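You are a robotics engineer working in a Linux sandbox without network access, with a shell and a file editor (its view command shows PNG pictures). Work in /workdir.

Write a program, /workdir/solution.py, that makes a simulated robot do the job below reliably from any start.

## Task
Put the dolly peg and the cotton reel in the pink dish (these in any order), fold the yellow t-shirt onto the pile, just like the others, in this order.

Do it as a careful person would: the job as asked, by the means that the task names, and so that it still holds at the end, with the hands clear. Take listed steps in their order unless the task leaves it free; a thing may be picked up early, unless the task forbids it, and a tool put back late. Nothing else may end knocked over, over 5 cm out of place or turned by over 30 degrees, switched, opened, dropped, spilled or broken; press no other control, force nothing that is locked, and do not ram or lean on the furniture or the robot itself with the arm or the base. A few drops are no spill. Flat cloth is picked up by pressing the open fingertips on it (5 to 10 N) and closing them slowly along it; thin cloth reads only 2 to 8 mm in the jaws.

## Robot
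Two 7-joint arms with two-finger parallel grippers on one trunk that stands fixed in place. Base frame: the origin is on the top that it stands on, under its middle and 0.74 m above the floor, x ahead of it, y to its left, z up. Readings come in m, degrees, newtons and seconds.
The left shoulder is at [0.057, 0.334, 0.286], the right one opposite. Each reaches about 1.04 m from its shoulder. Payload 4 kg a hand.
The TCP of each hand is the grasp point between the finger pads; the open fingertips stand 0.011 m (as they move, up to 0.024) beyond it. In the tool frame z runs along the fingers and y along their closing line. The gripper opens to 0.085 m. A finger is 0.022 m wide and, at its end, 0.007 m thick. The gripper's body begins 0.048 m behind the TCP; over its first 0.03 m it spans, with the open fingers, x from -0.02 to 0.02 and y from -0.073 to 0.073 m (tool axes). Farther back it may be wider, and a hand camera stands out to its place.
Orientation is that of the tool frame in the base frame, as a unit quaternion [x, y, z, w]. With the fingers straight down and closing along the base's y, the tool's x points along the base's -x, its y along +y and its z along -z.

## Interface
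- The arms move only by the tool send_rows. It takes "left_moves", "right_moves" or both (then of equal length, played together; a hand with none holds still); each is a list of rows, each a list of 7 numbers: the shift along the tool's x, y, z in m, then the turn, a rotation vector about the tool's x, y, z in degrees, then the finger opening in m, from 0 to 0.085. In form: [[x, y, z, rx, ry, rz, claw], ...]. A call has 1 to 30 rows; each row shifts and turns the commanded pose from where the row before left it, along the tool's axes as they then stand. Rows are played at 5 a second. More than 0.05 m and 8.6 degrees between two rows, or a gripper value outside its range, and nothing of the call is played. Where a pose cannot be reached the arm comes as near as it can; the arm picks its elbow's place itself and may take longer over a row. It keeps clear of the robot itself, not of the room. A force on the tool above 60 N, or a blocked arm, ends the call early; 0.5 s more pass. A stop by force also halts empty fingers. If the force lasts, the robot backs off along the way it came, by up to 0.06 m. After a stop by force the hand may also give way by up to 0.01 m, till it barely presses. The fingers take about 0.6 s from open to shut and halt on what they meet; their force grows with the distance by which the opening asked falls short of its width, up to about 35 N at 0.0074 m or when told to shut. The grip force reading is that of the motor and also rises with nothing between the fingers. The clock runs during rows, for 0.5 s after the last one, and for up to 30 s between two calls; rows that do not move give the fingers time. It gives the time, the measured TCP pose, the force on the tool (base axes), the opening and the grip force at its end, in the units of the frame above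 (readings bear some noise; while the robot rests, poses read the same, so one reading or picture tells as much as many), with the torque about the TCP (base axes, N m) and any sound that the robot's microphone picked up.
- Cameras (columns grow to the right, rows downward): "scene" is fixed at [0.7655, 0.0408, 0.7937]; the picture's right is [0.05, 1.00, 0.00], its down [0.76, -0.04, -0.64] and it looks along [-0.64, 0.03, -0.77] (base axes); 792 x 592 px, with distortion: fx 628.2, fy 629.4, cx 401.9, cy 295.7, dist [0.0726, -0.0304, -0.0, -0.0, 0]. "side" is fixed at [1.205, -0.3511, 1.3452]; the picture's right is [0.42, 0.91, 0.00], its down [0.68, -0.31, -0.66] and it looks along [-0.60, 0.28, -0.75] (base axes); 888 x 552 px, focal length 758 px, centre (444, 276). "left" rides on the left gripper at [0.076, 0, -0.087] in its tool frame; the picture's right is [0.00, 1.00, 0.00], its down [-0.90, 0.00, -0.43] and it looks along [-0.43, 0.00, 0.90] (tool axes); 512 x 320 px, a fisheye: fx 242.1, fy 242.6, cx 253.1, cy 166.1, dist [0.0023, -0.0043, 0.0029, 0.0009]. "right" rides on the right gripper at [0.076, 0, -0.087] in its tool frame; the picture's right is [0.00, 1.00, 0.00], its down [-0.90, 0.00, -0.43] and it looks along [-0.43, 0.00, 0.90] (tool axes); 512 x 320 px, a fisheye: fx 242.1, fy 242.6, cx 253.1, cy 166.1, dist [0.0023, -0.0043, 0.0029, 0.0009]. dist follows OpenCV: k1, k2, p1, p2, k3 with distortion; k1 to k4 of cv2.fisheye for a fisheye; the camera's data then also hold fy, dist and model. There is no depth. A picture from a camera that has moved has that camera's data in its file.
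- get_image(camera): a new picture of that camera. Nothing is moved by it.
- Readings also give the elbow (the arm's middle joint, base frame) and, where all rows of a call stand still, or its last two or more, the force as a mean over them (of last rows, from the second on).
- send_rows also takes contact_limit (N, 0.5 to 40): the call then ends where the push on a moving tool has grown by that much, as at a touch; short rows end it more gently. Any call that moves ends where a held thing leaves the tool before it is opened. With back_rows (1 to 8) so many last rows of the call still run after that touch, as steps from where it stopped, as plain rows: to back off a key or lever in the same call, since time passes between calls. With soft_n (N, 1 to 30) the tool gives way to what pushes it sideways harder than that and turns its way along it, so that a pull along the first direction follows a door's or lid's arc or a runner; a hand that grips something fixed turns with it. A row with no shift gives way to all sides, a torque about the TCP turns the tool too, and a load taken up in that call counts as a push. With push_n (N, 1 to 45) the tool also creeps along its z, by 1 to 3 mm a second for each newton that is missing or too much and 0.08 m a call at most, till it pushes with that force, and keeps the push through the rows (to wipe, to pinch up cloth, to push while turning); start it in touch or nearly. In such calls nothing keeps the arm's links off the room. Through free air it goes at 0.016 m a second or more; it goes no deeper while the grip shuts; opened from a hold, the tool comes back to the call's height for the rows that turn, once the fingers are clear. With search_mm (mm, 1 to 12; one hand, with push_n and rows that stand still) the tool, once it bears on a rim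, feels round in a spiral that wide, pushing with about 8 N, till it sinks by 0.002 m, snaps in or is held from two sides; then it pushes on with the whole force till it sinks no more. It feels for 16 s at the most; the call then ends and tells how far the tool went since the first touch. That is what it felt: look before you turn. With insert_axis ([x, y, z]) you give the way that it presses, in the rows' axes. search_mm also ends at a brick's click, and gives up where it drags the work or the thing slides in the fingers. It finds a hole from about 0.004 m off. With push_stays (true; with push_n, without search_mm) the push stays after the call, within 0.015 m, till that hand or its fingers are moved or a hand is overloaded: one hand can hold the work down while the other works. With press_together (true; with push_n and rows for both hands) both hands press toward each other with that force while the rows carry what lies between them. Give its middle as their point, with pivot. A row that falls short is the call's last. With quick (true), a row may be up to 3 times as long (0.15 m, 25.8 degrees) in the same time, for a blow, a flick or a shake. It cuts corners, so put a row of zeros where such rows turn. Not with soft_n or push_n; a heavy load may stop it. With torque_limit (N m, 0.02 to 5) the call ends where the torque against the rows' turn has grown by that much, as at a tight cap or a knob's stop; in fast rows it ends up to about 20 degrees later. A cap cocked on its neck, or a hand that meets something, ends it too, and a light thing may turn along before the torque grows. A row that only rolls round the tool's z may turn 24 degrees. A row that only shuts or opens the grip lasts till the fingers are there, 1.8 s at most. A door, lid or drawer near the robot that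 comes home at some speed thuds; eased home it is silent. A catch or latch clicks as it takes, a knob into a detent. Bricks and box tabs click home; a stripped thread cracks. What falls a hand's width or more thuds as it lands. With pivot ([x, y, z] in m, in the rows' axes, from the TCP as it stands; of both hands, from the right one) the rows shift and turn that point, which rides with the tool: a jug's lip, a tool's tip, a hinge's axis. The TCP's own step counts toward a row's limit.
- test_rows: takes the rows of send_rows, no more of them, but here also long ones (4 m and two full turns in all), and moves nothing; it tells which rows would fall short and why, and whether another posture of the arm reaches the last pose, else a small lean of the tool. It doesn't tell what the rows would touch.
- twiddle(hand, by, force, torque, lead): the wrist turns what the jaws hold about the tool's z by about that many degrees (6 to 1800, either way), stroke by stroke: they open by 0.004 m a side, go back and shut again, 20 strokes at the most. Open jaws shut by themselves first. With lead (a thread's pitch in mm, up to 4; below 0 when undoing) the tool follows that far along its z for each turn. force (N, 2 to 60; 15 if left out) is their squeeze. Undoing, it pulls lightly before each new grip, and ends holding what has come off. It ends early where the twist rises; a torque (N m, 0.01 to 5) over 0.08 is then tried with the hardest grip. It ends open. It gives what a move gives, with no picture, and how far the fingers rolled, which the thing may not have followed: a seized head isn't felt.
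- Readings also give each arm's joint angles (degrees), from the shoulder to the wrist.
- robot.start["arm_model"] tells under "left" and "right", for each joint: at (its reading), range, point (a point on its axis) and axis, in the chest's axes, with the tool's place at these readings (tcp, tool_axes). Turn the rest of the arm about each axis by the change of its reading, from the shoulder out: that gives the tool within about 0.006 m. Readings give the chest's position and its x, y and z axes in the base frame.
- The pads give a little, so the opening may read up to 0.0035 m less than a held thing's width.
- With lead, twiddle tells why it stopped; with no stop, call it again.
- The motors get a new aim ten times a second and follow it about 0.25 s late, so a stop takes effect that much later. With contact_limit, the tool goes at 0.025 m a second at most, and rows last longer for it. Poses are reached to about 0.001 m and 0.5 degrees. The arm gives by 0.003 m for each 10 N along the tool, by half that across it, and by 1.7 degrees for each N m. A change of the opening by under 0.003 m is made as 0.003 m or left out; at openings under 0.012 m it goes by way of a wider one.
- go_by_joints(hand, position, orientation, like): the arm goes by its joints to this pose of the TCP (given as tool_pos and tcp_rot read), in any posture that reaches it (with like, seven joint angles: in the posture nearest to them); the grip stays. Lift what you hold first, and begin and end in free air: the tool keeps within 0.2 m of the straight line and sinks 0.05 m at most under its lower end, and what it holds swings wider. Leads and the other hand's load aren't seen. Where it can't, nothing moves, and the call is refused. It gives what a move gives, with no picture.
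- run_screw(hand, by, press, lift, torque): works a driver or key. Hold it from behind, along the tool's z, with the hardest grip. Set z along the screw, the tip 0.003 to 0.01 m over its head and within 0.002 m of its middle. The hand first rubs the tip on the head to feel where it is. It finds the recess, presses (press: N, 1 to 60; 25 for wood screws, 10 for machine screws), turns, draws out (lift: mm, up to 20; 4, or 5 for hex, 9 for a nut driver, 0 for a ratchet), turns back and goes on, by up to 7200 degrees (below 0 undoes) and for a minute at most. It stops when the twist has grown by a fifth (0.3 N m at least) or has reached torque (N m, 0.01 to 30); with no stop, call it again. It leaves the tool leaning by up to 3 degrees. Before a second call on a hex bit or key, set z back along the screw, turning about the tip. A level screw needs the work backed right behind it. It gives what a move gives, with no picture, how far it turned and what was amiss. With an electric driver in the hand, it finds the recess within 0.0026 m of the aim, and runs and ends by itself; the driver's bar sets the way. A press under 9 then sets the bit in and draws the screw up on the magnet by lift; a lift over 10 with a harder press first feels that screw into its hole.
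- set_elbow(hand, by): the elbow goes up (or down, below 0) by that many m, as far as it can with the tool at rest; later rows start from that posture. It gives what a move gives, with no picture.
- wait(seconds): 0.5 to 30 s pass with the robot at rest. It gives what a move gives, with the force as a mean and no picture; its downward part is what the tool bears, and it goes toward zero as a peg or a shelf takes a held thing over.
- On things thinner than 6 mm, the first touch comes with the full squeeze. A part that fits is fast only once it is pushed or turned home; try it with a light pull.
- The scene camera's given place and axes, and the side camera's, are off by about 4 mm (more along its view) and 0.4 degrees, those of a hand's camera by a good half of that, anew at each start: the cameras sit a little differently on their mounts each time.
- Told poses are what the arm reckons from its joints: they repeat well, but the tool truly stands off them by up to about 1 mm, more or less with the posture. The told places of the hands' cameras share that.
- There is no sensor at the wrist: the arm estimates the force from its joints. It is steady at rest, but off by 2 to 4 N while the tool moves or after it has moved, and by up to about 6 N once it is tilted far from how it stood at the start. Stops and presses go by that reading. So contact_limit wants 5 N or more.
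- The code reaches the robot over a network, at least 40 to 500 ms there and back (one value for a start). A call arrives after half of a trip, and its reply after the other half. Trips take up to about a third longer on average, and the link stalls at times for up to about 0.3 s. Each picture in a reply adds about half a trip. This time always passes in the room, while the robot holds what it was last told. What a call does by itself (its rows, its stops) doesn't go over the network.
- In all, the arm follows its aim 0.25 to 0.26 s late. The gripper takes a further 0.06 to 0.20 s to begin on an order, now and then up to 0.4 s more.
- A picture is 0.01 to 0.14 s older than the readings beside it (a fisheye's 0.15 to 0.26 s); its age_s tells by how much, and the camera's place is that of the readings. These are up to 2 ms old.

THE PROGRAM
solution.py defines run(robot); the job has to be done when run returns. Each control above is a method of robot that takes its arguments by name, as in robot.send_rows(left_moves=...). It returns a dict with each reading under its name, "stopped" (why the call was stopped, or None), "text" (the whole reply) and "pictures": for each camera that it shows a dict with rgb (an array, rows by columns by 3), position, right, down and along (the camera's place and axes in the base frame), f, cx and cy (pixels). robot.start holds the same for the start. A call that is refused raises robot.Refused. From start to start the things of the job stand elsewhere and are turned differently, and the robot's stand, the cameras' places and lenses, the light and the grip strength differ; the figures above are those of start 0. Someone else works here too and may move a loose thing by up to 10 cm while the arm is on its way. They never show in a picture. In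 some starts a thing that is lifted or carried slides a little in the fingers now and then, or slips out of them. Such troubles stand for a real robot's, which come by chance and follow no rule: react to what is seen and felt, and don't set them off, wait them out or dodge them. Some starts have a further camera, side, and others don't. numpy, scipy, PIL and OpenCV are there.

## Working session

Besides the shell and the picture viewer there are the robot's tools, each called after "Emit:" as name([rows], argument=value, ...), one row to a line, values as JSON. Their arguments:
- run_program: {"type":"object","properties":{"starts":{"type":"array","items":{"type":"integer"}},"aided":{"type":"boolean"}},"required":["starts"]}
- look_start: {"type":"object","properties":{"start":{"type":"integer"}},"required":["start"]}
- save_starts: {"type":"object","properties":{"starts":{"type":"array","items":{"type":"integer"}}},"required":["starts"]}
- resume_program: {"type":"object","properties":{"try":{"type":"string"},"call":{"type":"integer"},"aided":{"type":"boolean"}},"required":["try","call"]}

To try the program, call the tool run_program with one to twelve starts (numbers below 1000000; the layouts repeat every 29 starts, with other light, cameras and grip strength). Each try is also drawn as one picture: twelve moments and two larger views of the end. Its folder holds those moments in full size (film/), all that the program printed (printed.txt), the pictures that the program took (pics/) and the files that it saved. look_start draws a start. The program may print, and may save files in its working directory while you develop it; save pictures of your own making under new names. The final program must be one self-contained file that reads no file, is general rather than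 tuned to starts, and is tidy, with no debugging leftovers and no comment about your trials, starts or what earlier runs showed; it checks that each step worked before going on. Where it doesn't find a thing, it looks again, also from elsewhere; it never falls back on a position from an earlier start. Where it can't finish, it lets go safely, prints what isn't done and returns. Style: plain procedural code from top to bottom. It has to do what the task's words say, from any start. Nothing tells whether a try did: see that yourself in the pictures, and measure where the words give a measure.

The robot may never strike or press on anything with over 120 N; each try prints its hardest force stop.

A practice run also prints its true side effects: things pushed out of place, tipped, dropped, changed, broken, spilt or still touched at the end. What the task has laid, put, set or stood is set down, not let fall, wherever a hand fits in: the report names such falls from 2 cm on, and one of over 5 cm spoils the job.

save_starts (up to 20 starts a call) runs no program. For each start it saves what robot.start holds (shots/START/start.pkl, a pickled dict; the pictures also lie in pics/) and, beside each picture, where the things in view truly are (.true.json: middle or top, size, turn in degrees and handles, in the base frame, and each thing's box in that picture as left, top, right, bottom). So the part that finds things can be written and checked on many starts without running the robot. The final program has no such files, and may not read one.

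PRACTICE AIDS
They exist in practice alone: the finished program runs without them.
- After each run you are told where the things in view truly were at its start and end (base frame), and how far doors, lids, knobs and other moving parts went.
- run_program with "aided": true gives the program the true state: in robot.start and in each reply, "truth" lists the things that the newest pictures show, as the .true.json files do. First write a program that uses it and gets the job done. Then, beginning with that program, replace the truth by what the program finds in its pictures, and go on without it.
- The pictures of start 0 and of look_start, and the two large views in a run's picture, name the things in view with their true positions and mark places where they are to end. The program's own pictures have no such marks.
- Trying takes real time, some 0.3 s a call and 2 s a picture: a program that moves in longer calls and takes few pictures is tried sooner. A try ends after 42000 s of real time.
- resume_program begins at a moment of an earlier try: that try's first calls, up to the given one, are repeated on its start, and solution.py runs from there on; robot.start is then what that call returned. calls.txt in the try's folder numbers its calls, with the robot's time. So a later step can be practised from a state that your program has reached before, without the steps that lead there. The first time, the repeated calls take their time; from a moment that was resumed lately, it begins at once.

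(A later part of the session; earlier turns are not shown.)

View /workdir/tmp/o.png

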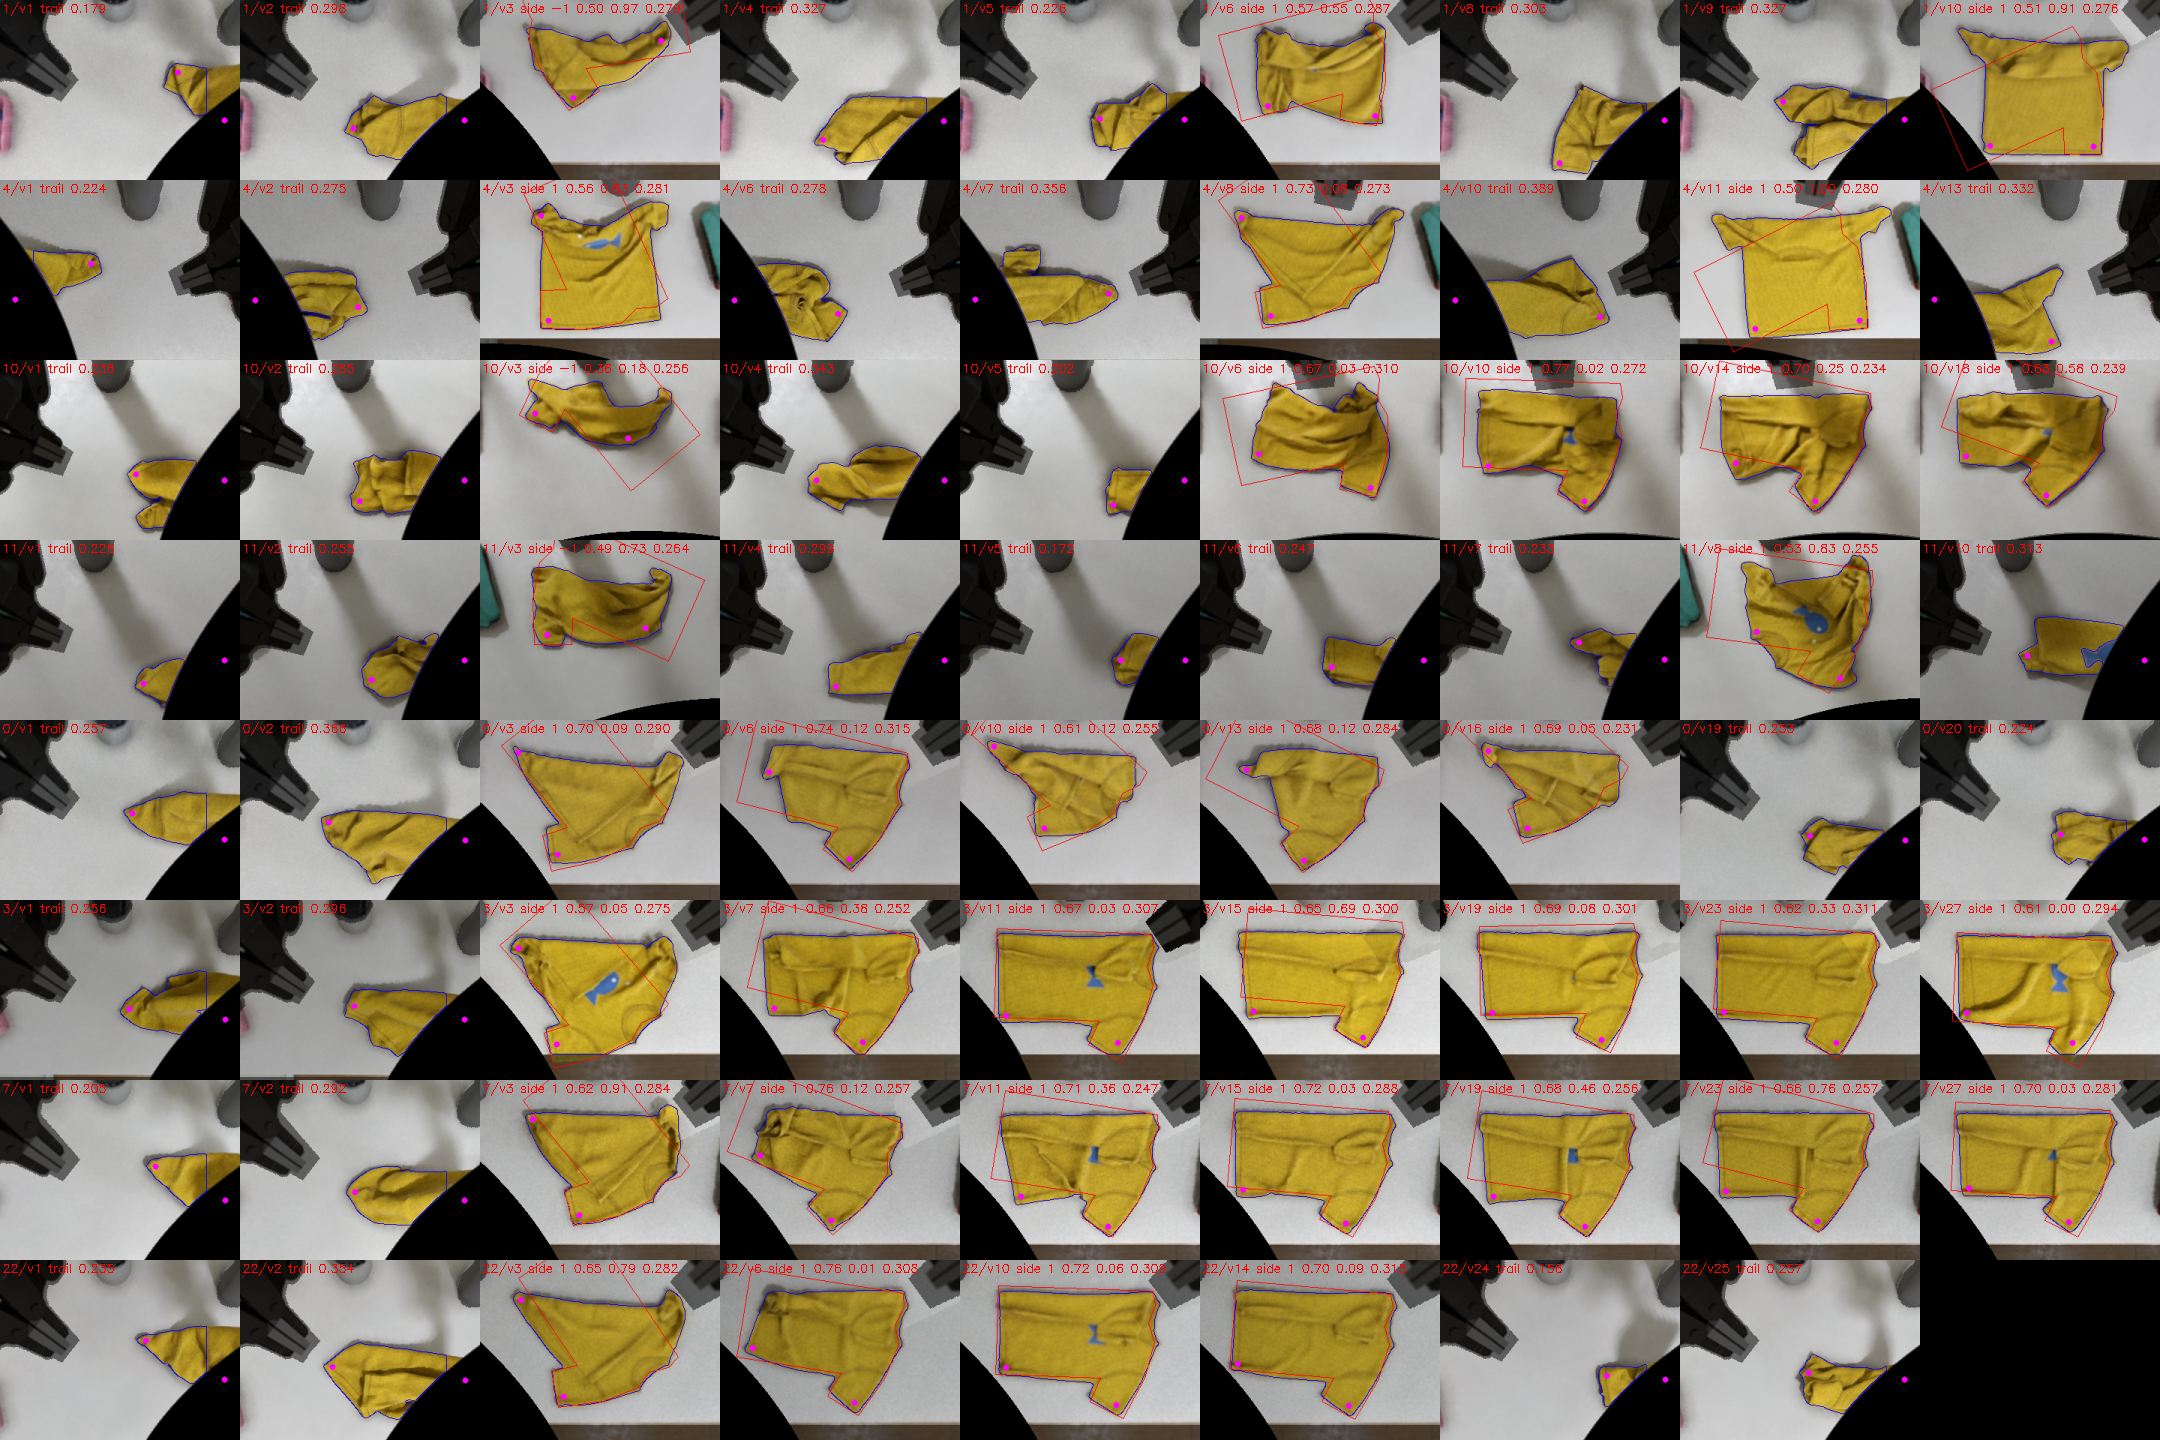

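```bash
cd /workdir/sol; wc -l *.py; cat 1_motion.py
```

```text
  284 1_motion.py
  166 2_sight.py
  348 3_things.py
  489 4_cloth.py
   61 9_run.py
   81 dev.py
    6 variants.py
 1435 total
"""Put the dolly peg and the cotton reel in the dish, then fold the t-shirt onto the pile.

A hand's pose is [x, y, z, heading, lean x, lean y]: the place of the shut fingertips, the
direction of the hand's camera (the jaws close across it) and how the fingers lean from
straight down, in radians. A flat thing's frame is (origin, angle of its second axis).
"""
import cv2
import numpy as np
from scipy.spatial.transform import Rotation

HANDS = ("left", "right")
OTHER = {"left": "right", "right": "left"}
SIDE = {"left": 1.0, "right": -1.0}
SHOULDER = {"left": np.array([0.06, 0.334, 0.286]), "right": np.array([0.06, -0.334, 0.286])}
TRUNK = np.array([-0.03, 0.0])
UPPER_ARM, FOREARM, HAND, TIP = 0.4208, 0.3143, 0.334, 0.024

# Balls that stand for a hand: place in the tool frame from the fingertips, and radius.
HAND_BALLS = np.array([
    [0, 0, -0.02, 0.02], [0, 0.035, -0.08, 0.03], [0, -0.035, -0.08, 0.03],
    [0, 0, -0.14, 0.045], [0, 0, -0.2, 0.045], [0, 0, -0.27, 0.048], [0, 0, -HAND, 0.052],
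    [0.076, 0, -0.115, 0.022], [0.055, 0.02, -0.2, 0.033], [0.055, -0.02, -0.2, 0.033]])
RADII = np.r_[HAND_BALLS[:, 3], [0.046] * 4, [0.056], [0.046] * 4, [0.056], [0.047] * 4]
PITCHES = np.radians(np.arange(-52, 53, 4))

now = {}  # what is known at present: readings, grips, pictures and the things found


# ---------------------------------------------------------------- geometry

def unit(angle):
    return np.array([np.cos(angle), np.sin(angle)])


def bearing(vector):
    return np.arctan2(vector[1], vector[0])


def wrap(angle, period=2 * np.pi):
    return (angle + period / 2) % period - period / 2


def place(frame, points):
    """Base coordinates of points given across and along a flat thing."""
    origin, angle = frame
    return origin + np.asarray(points) @ np.array([unit(angle - np.pi / 2), unit(angle)])


def local(frame, points):
    origin, angle = frame
    return (np.asarray(points) - origin) @ np.array([unit(angle - np.pi / 2), unit(angle)]).T


def rectangle(size):
    return np.array([[1, 1], [1, -1], [-1, -1], [-1, 1]]) * np.array(size) / 2


def gap_to(frame, size, points):
    """How far points lie outside a rectangle (below zero inside it)."""
    out = np.abs(local(frame, points)) - np.array(size) / 2
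    return np.linalg.norm(np.maximum(out, 0), axis=-1) + np.minimum(out.max(axis=-1), 0)


# ---------------------------------------------------------------- the arms

def rotation(poses):
    poses = np.atleast_2d(poses)
    zero = np.zeros(len(poses))
    lean = Rotation.from_rotvec(np.c_[poses[:, 5], -poses[:, 4], zero])
    return lean * Rotation.from_quat(np.c_[np.cos(poses[:, 3] / 2), np.sin(poses[:, 3] / 2), zero, zero])


def note(reply):
    """Keep the readings of a reply, with each hand's pose in this program's terms."""
    now["reply"] = reply
    for hand in HANDS:
        turn = Rotation.from_quat(reply[hand + "_tcp_rot"])
        axis = turn.apply([0, 0, 1])
        tip = np.array(reply[hand + "_tool_pos"]) + TIP * axis
        lean = np.arccos(np.clip(-axis[2], -1, 1)) * unit(bearing(axis))
        camera = (Rotation.from_rotvec([-lean[1], lean[0], 0]) * turn).apply([1, 0, 0])
        outward = bearing(tip - HAND * axis - SHOULDER[hand])
        now[hand] = np.r_[tip, outward + wrap(bearing(camera) - outward), lean]
    return reply


def skeleton(hand, poses):
    """Centres of the balls that stand for an arm with its elbow up, for each pose."""
    poses = np.atleast_2d(poses)
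    axes = rotation(poses).as_matrix()
    balls = poses[:, None, :3] + np.einsum("nij,kj->nki", axes, HAND_BALLS[:, :3])
    shoulder, wrist = SHOULDER[hand], balls[:, 6]
    span = wrist - shoulder
    flat, far = np.linalg.norm(span[:, :2], axis=1) + 1e-9, np.linalg.norm(span, axis=1)
    opening = (UPPER_ARM ** 2 + far ** 2 - FOREARM ** 2) / (2 * UPPER_ARM * far)
    rise = np.arctan2(span[:, 2], flat) + np.arccos(np.clip(opening, -1, 1))
    elbow = shoulder + UPPER_ARM * np.c_[span[:, :2] * (np.cos(rise) / flat)[:, None], np.sin(rise)]
    share = np.arange(1, 6)[None, :, None] / 5
    column = shoulder * np.c_[np.ones((4, 2)), [0.75, 0.5, 0.25, 0.05]]
    return np.concatenate([balls, wrist[:, None] + (elbow - wrist)[:, None] * share,
                           elbow[:, None] + (shoulder - elbow)[:, None] * share,
                           np.broadcast_to(column, (len(poses), 4, 3))], axis=1)


def strain(hand, poses, other_pose=None):
    """Cost of poses for nearing a joint limit, the robot, the table or a wall; 1 is tight."""
    poses = np.atleast_2d(poses)
    balls = skeleton(hand, poses)
    wrist, elbow = balls[:, 6], balls[:, 14]
    span = wrist - SHOULDER[hand]
    far = np.linalg.norm(span, axis=1)
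    forearm, (camera, _, fingers) = (wrist - elbow) / FOREARM, rotation(poses).as_matrix().transpose(2, 0, 1)
    bend = np.arccos(np.clip(np.sum(forearm * fingers, axis=1), -1, 1))
    outward = np.arctan2(span[:, 1], span[:, 0])
    droop = np.sum(np.cross(forearm, fingers)[:, :2] * unit(outward + np.pi / 2).T, axis=1)
    twist = np.arctan2(np.sum(np.cross(camera, forearm) * fingers, axis=1), np.sum(camera * forearm, axis=1))
    roll = poses[:, 3] - outward
    roll += wrap(twist - roll) * np.clip(droop / 0.3, 0, 1)
    excess = [(far - 0.70) / 0.022, (0.29 - far) / 0.025, (bend - 1.85) / 0.14, (0.25 - droop) / 0.4,
              (0.16 - np.linalg.norm(span[:, :2], axis=1)) / 0.06, (np.abs(roll) - 2.5) / 0.4]
    cost = sum(np.maximum(term, 0) ** 2 for term in excess)

    def crowding(gaps, wanted):
        return np.maximum(1 - gaps.reshape(len(poses), -1).min(axis=1) / wanted, 0) ** 2

    def between(mine, fixed, radii):
        squares = (mine ** 2).sum(-1)[..., None] + (fixed ** 2).sum(-1) - 2 * mine @ fixed.T
        return np.sqrt(np.maximum(squares, 0)) - RADII[:mine.shape[1], None] - radii

    moving, radii = balls[:, :19], RADII[:19]
    others = skeleton(OTHER[hand], now[OTHER[hand]] if other_pose is None else other_pose)[0]
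    cost += 3 * crowding(between(moving, others, RADII), 0.05)
    cost += 3 * crowding(between(balls[:, :10], balls[0, 19:], RADII[19:]), 0.035)
    cost += 3 * crowding(np.linalg.norm(moving[..., :2] - TRUNK, axis=2) - radii - 0.035, 0.04)
    cost += 3 * crowding(moving[:, 1:, 2] - radii[1:], 0.025)
    low, high = now["room"]
    inside = np.minimum(moving[..., :2] - low, high - moving[..., :2]).min(axis=2)
    return cost + 3 * crowding(inside - radii, 0.03)


def easiest(hand, poses, other_pose=None, extra=0.0):
    """The least strained of some poses, upright ones first, and its cost."""
    poses = np.asarray(poses)
    cost = strain(hand, poses, other_pose) + 0.6 * (poses[:, 4:] ** 2).sum(axis=1) + extra
    return poses[np.argmin(cost)].copy(), cost.min()


def level_poses(point, headings, pitches=PITCHES):
    """Poses at a point that keep both fingertips equally high, either way round."""
    return np.array([[*point, heading, *(pitch * unit(heading))]
                     for given in headings for heading in wrap(given, np.pi) + np.pi * np.array([-1, 0, 1])
                     for pitch in pitches])


def relax(hand, pose, before, other_pose):
    """The pose with the lean, not far from the one before, that eases the arm most."""
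    steps = np.radians([-27, -19, -12, -7, -3, 0, 3, 7, 12, 19, 27])
    change = np.stack(np.meshgrid(steps, steps), axis=-1).reshape(-1, 2)
    poses = np.c_[np.tile(pose[:4], (len(change), 1)), before[4:6] + change]
    return easiest(hand, poses, other_pose, 0.6 * (change ** 2).sum(axis=1))[0]


def plan(ways, start=None):
    """Poses and openings, close together, along the hands' ways.

    A way is a list of (target, opening). A target is [x, y, z], with a heading, or with a
    heading and a lean; None keeps the pose or the opening.
    """
    last = {hand: np.r_[(start or now)[hand], now["grip"][hand]] for hand in HANDS}
    track = [dict(last)]
    for leg in zip(*ways.values()):
        begin, goal, given = dict(last), {}, {}
        for hand, (target, opening) in zip(ways, leg):
            target = last[hand][:6] if target is None else np.asarray(target, float)
            goal[hand] = np.r_[target, last[hand][len(target):6], last[hand][6] if opening is None else opening]
            given[hand] = len(target) == 6
        parts = max(max(np.linalg.norm(goal[hand][:3] - begin[hand][:3]) / 0.08,
                        abs(goal[hand][3] - begin[hand][3]) / 0.5, 1) for hand in ways)
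        for share in np.linspace(0, 1, int(np.ceil(parts)) + 1)[1:]:
            ahead = {hand: begin[hand] + share * (goal[hand] - begin[hand]) for hand in ways}
            for hand in ways:
                pose = ahead[hand][:6]
                if not given[hand]:
                    pose = relax(hand, pose, last[hand], last[OTHER[hand]][:6])
                elif share < 1 and strain(hand, pose, last[OTHER[hand]][:6])[0] > 0.6:
                    pose = relax(hand, pose, pose, last[OTHER[hand]][:6])
                last[hand] = np.r_[pose, goal[hand][6]]
            track.append(dict(last))
    return {hand: np.array([step[hand] for step in track]) for hand in ways}


def in_rows(tracks, pace):
    """The tracks in steps that fit a row, and the rows for these steps."""
    rows_needed = 0
    for track in tracks.values():
        turns = rotation(track)
        tcp = track[:, :3] - TIP * turns.apply([0, 0, 1])
        rows_needed = np.maximum(rows_needed, np.maximum(
            np.linalg.norm(np.diff(tcp, axis=0), axis=1) / pace, (turns[:-1].inv() * turns[1:]).magnitude() / 0.135))
    clock = np.r_[0, np.cumsum(rows_needed + 1e-3)]
    ticks = np.linspace(0, clock[-1], int(np.ceil(clock[-1])) + 1)
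    steps, rows = {}, {}
    for hand, track in tracks.items():
        poses = np.array([np.interp(ticks, clock, column) for column in track[:, :6].T]).T
        steps[hand] = np.c_[poses, track[np.minimum(np.searchsorted(clock, ticks), len(track) - 1), 6]]
        turns = rotation(poses)
        shifts = turns[:-1].inv().apply(np.diff(poses[:, :3] - TIP * turns.apply([0, 0, 1]), axis=0))
        rows[hand] = np.c_[shifts, np.degrees((turns[:-1].inv() * turns[1:]).as_rotvec()), steps[hand][1:, 6]]
    return steps, rows


def move(robot, ways, pace=0.045, **options):
    """Play the ways of one or both hands, passing over steps out of reach; true if they got to their ends."""
    tracks = plan(ways)
    for _ in range(8):
        steps, rows = in_rows(tracks, pace)
        reply = note(robot.send_rows(**{hand + "_moves": rows[hand][:30].tolist() for hand in ways}, **options))
        misses = sum(np.linalg.norm((steps[hand][1:31, :6] - now[hand]) * [1, 1, 1, 0.05, 0.05, 0.05], axis=1)
                     for hand in ways)
        short = misses[-1] > 0.012 * len(ways)
        reached = 1 + np.argmin(misses) if short else len(misses)
        for hand in ways:
            now["grip"][hand] = steps[hand][reached, 6]
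        last = len(steps[hand]) - 1
        if reply["stopped"] or reached == last:
            return not reply["stopped"] and not short
        tracks = {hand: np.vstack([np.r_[now[hand], now["grip"][hand]], steps[hand][min(reached + 1 + 3 * short, last):]])
                  for hand in ways}
    return False


def set_grip(robot, openings, **options):
    """Stand still and take each hand through its list of openings."""
    rows = {hand + "_moves": [[0, 0, 0, 0, 0, 0, float(width)] for width in widths]
            for hand, widths in openings.items()}
    for hand, widths in openings.items():
        now["grip"][hand] = widths[-1]
    return not note(robot.send_rows(**rows, **options))["stopped"]


def width_in(hand):
    return now["reply"][hand + "_opening"]


def raised(pose, by):
    return np.asarray(pose, float) + np.r_[0, 0, by, np.zeros(len(pose) - 3)]


def at_height(pose, height):
    return raised(pose, height - pose[2])


def lower(robot, hand, pose):
    """Bring a hand gently down to a pose; false if it bears on something on the way."""
    idle = now["reply"][hand + "_force"][2]
    move(robot, {hand: [(pose, None)]}, contact_limit=8)
    for _ in range(14):  # the arm's own drag can pass for a touch, so the force at rest decides
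        if now[hand][2] < pose[2] + 0.003 or now["reply"][hand + "_force"][2] > idle + 8:
            break
        move(robot, {hand: [(at_height(pose, max(pose[2], now[hand][2] - 0.004)), None)]})
    return now[hand][2] < pose[2] + 0.006


def rest_pose(hand):
    return np.array([0.46, SIDE[hand] * 0.26, 0.36, 0.0, 0.0, 0.0])


def stand_up(robot, hand, pose):
    """Bring a free hand to a pose high over the table, with the elbow up and the wrist unwound."""
    outward = bearing(skeleton(hand, pose)[0, 6] - SHOULDER[hand])
    swing, roll = -SIDE[hand] * np.degrees([outward, pose[3] - outward])
    try:
        note(robot.go_by_joints(hand=hand, position=(pose[:3] - TIP * rotation(pose).apply([0, 0, 1])[0]).tolist(),
                                orientation=rotation(pose).as_quat()[0].tolist(), like=[swing, 10, 0, 95, 0, 75, roll]))
    except robot.Refused:
        move(robot, {hand: [(pose, None)]})


def unwind(robot):
    """Set right each raised arm whose elbow has sunk to the side or whose wrist has rolled over."""
    for hand in HANDS:
        angles = now["reply"][hand + "_joint angles"]
        if now[hand][2] > 0.17 and (abs(angles[2]) > 25 or abs(angles[4]) > 90 or angles[5] < 0):
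            stand_up(robot, hand, now[hand])
```

```bash
cd /workdir/sol; cat 2_sight.py
```

```text
# ---------------------------------------------------------------- seeing

# Hue from, hue to (0 to 180) and least saturation, once the table is made grey.
COLOURS = {"yellow": (19, 34, 140), "pink": (150, 178, 45), "teal": (70, 96, 70),
           "blue": (97, 125, 55), "wood": (8, 28, 50), "any": (0, 180, 60)}
TABLE_SIZE = (0.71, 1.39)


def pixels_of(picture, points):
    """Where points fall in a hand camera's picture, and whether they are in view."""
    ray = points - np.asarray(picture["position"], np.float32)
    x, y, z = (ray @ np.asarray(picture[axis], np.float32) for axis in ("right", "down", "along"))
    off = np.hypot(x, y) + 1e-9
    angle = np.arctan2(off, z)
    scale = angle * np.polyval([*picture["dist"][::-1], 1], angle ** 2) / off
    column, row = x * scale * picture["f"] + picture["cx"], y * scale * picture["fy"] + picture["cy"]
    height, width = picture["rgb"].shape[:2]
    seen = (angle < 1.05) & (column > 1) & (column < width - 2) & (row > 1) & (row < height - 2)
    return column.astype(np.float32), row.astype(np.float32), seen


def take_picture(robot, hand):
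    """A hand camera's picture with the table made grey and the robot's own parts marked."""
    picture = dict(robot.get_image(camera=hand)["pictures"][hand])
    rgb = picture["rgb"].astype(np.float32)
    if hand not in now["gain"]:
        patch = np.stack(np.meshgrid(np.arange(0.12, 0.43, 0.01), SIDE[hand] * np.arange(-0.2, 0.38, 0.01), [0]), -1)
        column, row, seen = pixels_of(picture, patch.reshape(-1, 3))
        samples = rgb[row[seen].astype(int), column[seen].astype(int)]
        dimmest = samples.min(axis=1)
        now["gain"][hand] = 190 / np.median(samples[dimmest >= np.percentile(dimmest, 75)], axis=0)
    picture["rgb"] = np.clip(rgb * now["gain"][hand], 0, 255).astype(np.uint8)
    hsv = cv2.cvtColor(cv2.blur(picture["rgb"], (3, 3)), cv2.COLOR_RGB2HSV)
    hidden = (hsv[..., 2] < 75) & (hsv[..., 1] < 110)
    _, labels = cv2.connectedComponents(cv2.morphologyEx(hidden.astype(np.uint8), cv2.MORPH_OPEN, np.ones((3, 3))))
    hidden = cv2.dilate((hidden & np.isin(labels, labels[-3][labels[-3] > 0])).astype(np.uint8), np.ones((7, 7)))
    pose, half = now[hand], width_in(hand) / 2
    for sign in (1, -1):
        finger = np.array([[x, sign * y, z] for x in (-0.013, 0.013) for y in (half - 0.002, half + 0.011)
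                           for z in (0.002, -0.05)])
        column, row, _ = pixels_of(picture, pose[:3] + rotation(pose).apply(finger))
        cv2.fillConvexPoly(hidden, cv2.convexHull(np.c_[column, row].astype(np.int32)), 1)
    balls = np.r_[skeleton(OTHER[hand], now[OTHER[hand]])[0], skeleton(hand, pose)[0, 15:]]
    for centre, radius in zip(balls, np.r_[RADII, RADII[15:]]):
        ray = centre - picture["position"]
        if ray @ picture["along"] > 0.2 * np.linalg.norm(ray):
            side = np.cross(ray, picture["down"])
            rim = np.array([side, np.cross(ray, side)])
            rim = unit(np.arange(0, 6.28, 0.4)).T @ (rim / np.linalg.norm(rim, axis=1)[:, None])
            column, row, _ = pixels_of(picture, centre + 1.1 * radius * rim)
            cv2.fillPoly(hidden, [np.c_[column, row].astype(np.int32)], 1)
    picture["hidden"] = hidden
    return picture


def from_above(picture, centre, reach, height, cell):
    """The picture laid onto a level plane around a centre; rows run along x, columns along y."""
    reach = np.broadcast_to(reach, 2)
    x, y = (np.arange(c - r, c + r, cell, dtype=np.float32) for c, r in zip(centre, reach))
    points = np.stack(np.broadcast_arrays(x[:, None], y[None], np.float32(height)), axis=-1)
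    column, row, seen = pixels_of(picture, points)
    rgb = cv2.remap(picture["rgb"], column, row, cv2.INTER_LINEAR)
    seen &= cv2.remap(picture["hidden"], column, row, cv2.INTER_NEAREST) == 0
    low, high = now["table"]
    on_table = ((points[..., :2] > low) & (points[..., :2] < high)).all(axis=-1)
    return {"rgb": rgb, "hsv": cv2.cvtColor(rgb, cv2.COLOR_RGB2HSV), "xy": points[..., :2],
            "seen": seen, "known": seen & on_table, "cell": cell}


def coloured(view, *names):
    hue, saturation, value = np.moveaxis(view["hsv"], -1, 0)
    mask = np.zeros(hue.shape, bool)
    for name in names:
        first, last, least = COLOURS[name]
        mask |= (hue >= first) & (hue <= last) & (saturation >= least)
    return mask & (value > 35) & (saturation > 125 - 0.4 * value) & view["known"]


def grown(view, mask, by):
    size = 2 * max(int(round(abs(by) / view["cell"])), 1) + 1
    disc = cv2.getStructuringElement(cv2.MORPH_ELLIPSE, (size, size))
    return (cv2.dilate if by > 0 else cv2.erode)(mask.astype(np.uint8), disc) > 0


def blobs(view, mask, least_area):
    """The connected parts of a mask that are large enough, largest first."""
    count, labels, stats, _ = cv2.connectedComponentsWithStats(mask.astype(np.uint8))
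    order = sorted(range(1, count), key=lambda k: -stats[k, cv2.CC_STAT_AREA])
    return [labels == k for k in order if stats[k, cv2.CC_STAT_AREA] * view["cell"] ** 2 >= least_area]


def box_of(points):
    """Frame (second axis along the longer side) and size of the least rectangle round points."""
    centre, size, degrees = cv2.minAreaRect(np.asarray(points * 1000, np.float32))
    angle = np.radians(degrees + (90 if size[1] > size[0] else 0))
    return (np.array(centre) / 1000, angle), np.sort(size) / 1000


def painted(view, outline):
    """The mask of an outline given in base coordinates."""
    mask = np.zeros(view["known"].shape, np.uint8)
    corners = (outline - view["xy"][0, 0])[:, ::-1] / view["cell"]
    return cv2.fillPoly(mask, [np.round(corners * 8).astype(np.int32)], 1, shift=3) > 0


def overlap(view, mask, outline):
    shape = painted(view, outline) & view["known"]
    return (shape & mask).sum() / max((shape | mask).sum(), 1)


def match(view, mask, outline, angles, traced=0):
    """The frame in which an outline covers a mask best, and how well (up to 1).

    With traced, only the rim along so many of the outline's first points counts.
    """
    cell = view["cell"]
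    evidence = cv2.GaussianBlur(np.where(mask, 1.0, -1.0 * view["known"]).astype(np.float32), (0, 0), 0.004 / cell)
    best = (-np.inf, None)
    for angle in angles:
        corners = place((np.zeros(2), angle), outline) / cell
        low = np.floor(corners.min(axis=0) - 0.03 / cell)
        stamp, rim = np.zeros((2, *(corners.max(axis=0) + 0.03 / cell - low + 1).astype(int)), np.uint8)
        corners = np.round((corners - low)[:, ::-1] * 8).astype(np.int32)
        stamp = cv2.fillPoly(stamp, [corners], 255, cv2.LINE_AA, 3).astype(np.float32) / 255
        if traced:
            stamp = (2 * stamp - 1) * cv2.polylines(rim, [corners[:traced]], False, 1, int(0.05 / cell), shift=3)
        score = cv2.filter2D(evidence, -1, stamp / np.abs(stamp).sum(), anchor=(0, 0), borderType=cv2.BORDER_CONSTANT)
        spot = np.unravel_index(np.argmax(score), score.shape)
        if score[spot] > best[0]:
            best = (score[spot], (view["xy"][spot] - low * cell, angle))
    return best[1], best[0] if traced else overlap(view, mask, place(best[1], outline))


def edge_profile(views, axis, band):
    """Places along an axis and how sharp a long, straight edge runs across each."""
    profiles = []
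    for view in views:
        shade = cv2.GaussianBlur(np.log(view["rgb"].astype(np.float32) + 10), (0, 0), 0.7)
        step = np.roll(shade, 2, axis) - np.roll(shade, -2, axis)
        step -= (np.roll(step, 4, axis) + np.roll(step, -4, axis)) / 2
        plain = grown(view, view["seen"] & ~coloured(view, "yellow", "pink", "teal"), -0.025)
        across = view["xy"][..., 1 - axis]
        usable = plain & (across > band[0]) & (across < band[1])
        median = np.ma.median(np.ma.masked_where(np.dstack([~usable] * 3), step), axis=1 - axis)
        strength = np.ma.sqrt((median ** 2).sum(axis=-1))
        profiles.append(np.ma.masked_where(usable.sum(axis=1 - axis) * view["cell"] < 0.2, strength))
    places = np.moveaxis(views[0]["xy"][..., axis], axis, 0)[:, 0]
    return places.astype(float), np.ma.stack(profiles).mean(axis=0).filled(0)


def measure_table(pictures):
    """Keep the corners of the table's top, and of the room that the arms may use over it."""
    now["table"] = (np.full(2, -np.inf), np.full(2, np.inf))
    views = [from_above(picture, (0.25, 0), (0.5, 1.15), 0, 0.004) for picture in pictures]
    x, sharp = edge_profile(views, 0, (-0.35, 0.35))
    edges = np.flatnonzero((x > 0.3) & (sharp > 0.07))
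    front = x[edges[0] + np.argmax(sharp[edges[0]:edges[0] + 7])] if len(edges) else 0.5
    y, sharp = edge_profile(views, 1, (front - 0.55, front - 0.01))
    pairs = np.sqrt(sharp + 0.01)
    pairs = pairs[:, None] * pairs * (np.abs(y - y[:, None] - TABLE_SIZE[1]) < 0.018) * (y[:, None] < -0.37) * (y > 0.37)
    right, left = y[list(np.unravel_index(np.argmax(pairs), pairs.shape))]
    floor = np.mean([coloured(view, "wood")[view["xy"][..., 0] > front].sum() for view in views]) * 0.004 ** 2
    now["table"] = (np.array([front - TABLE_SIZE[0], right]), np.array([front, left]))
    now["room"] = (now["table"][0] - 0.02, now["table"][1] + [0.25 if floor > 0.02 else 0.02, 0.03])
```

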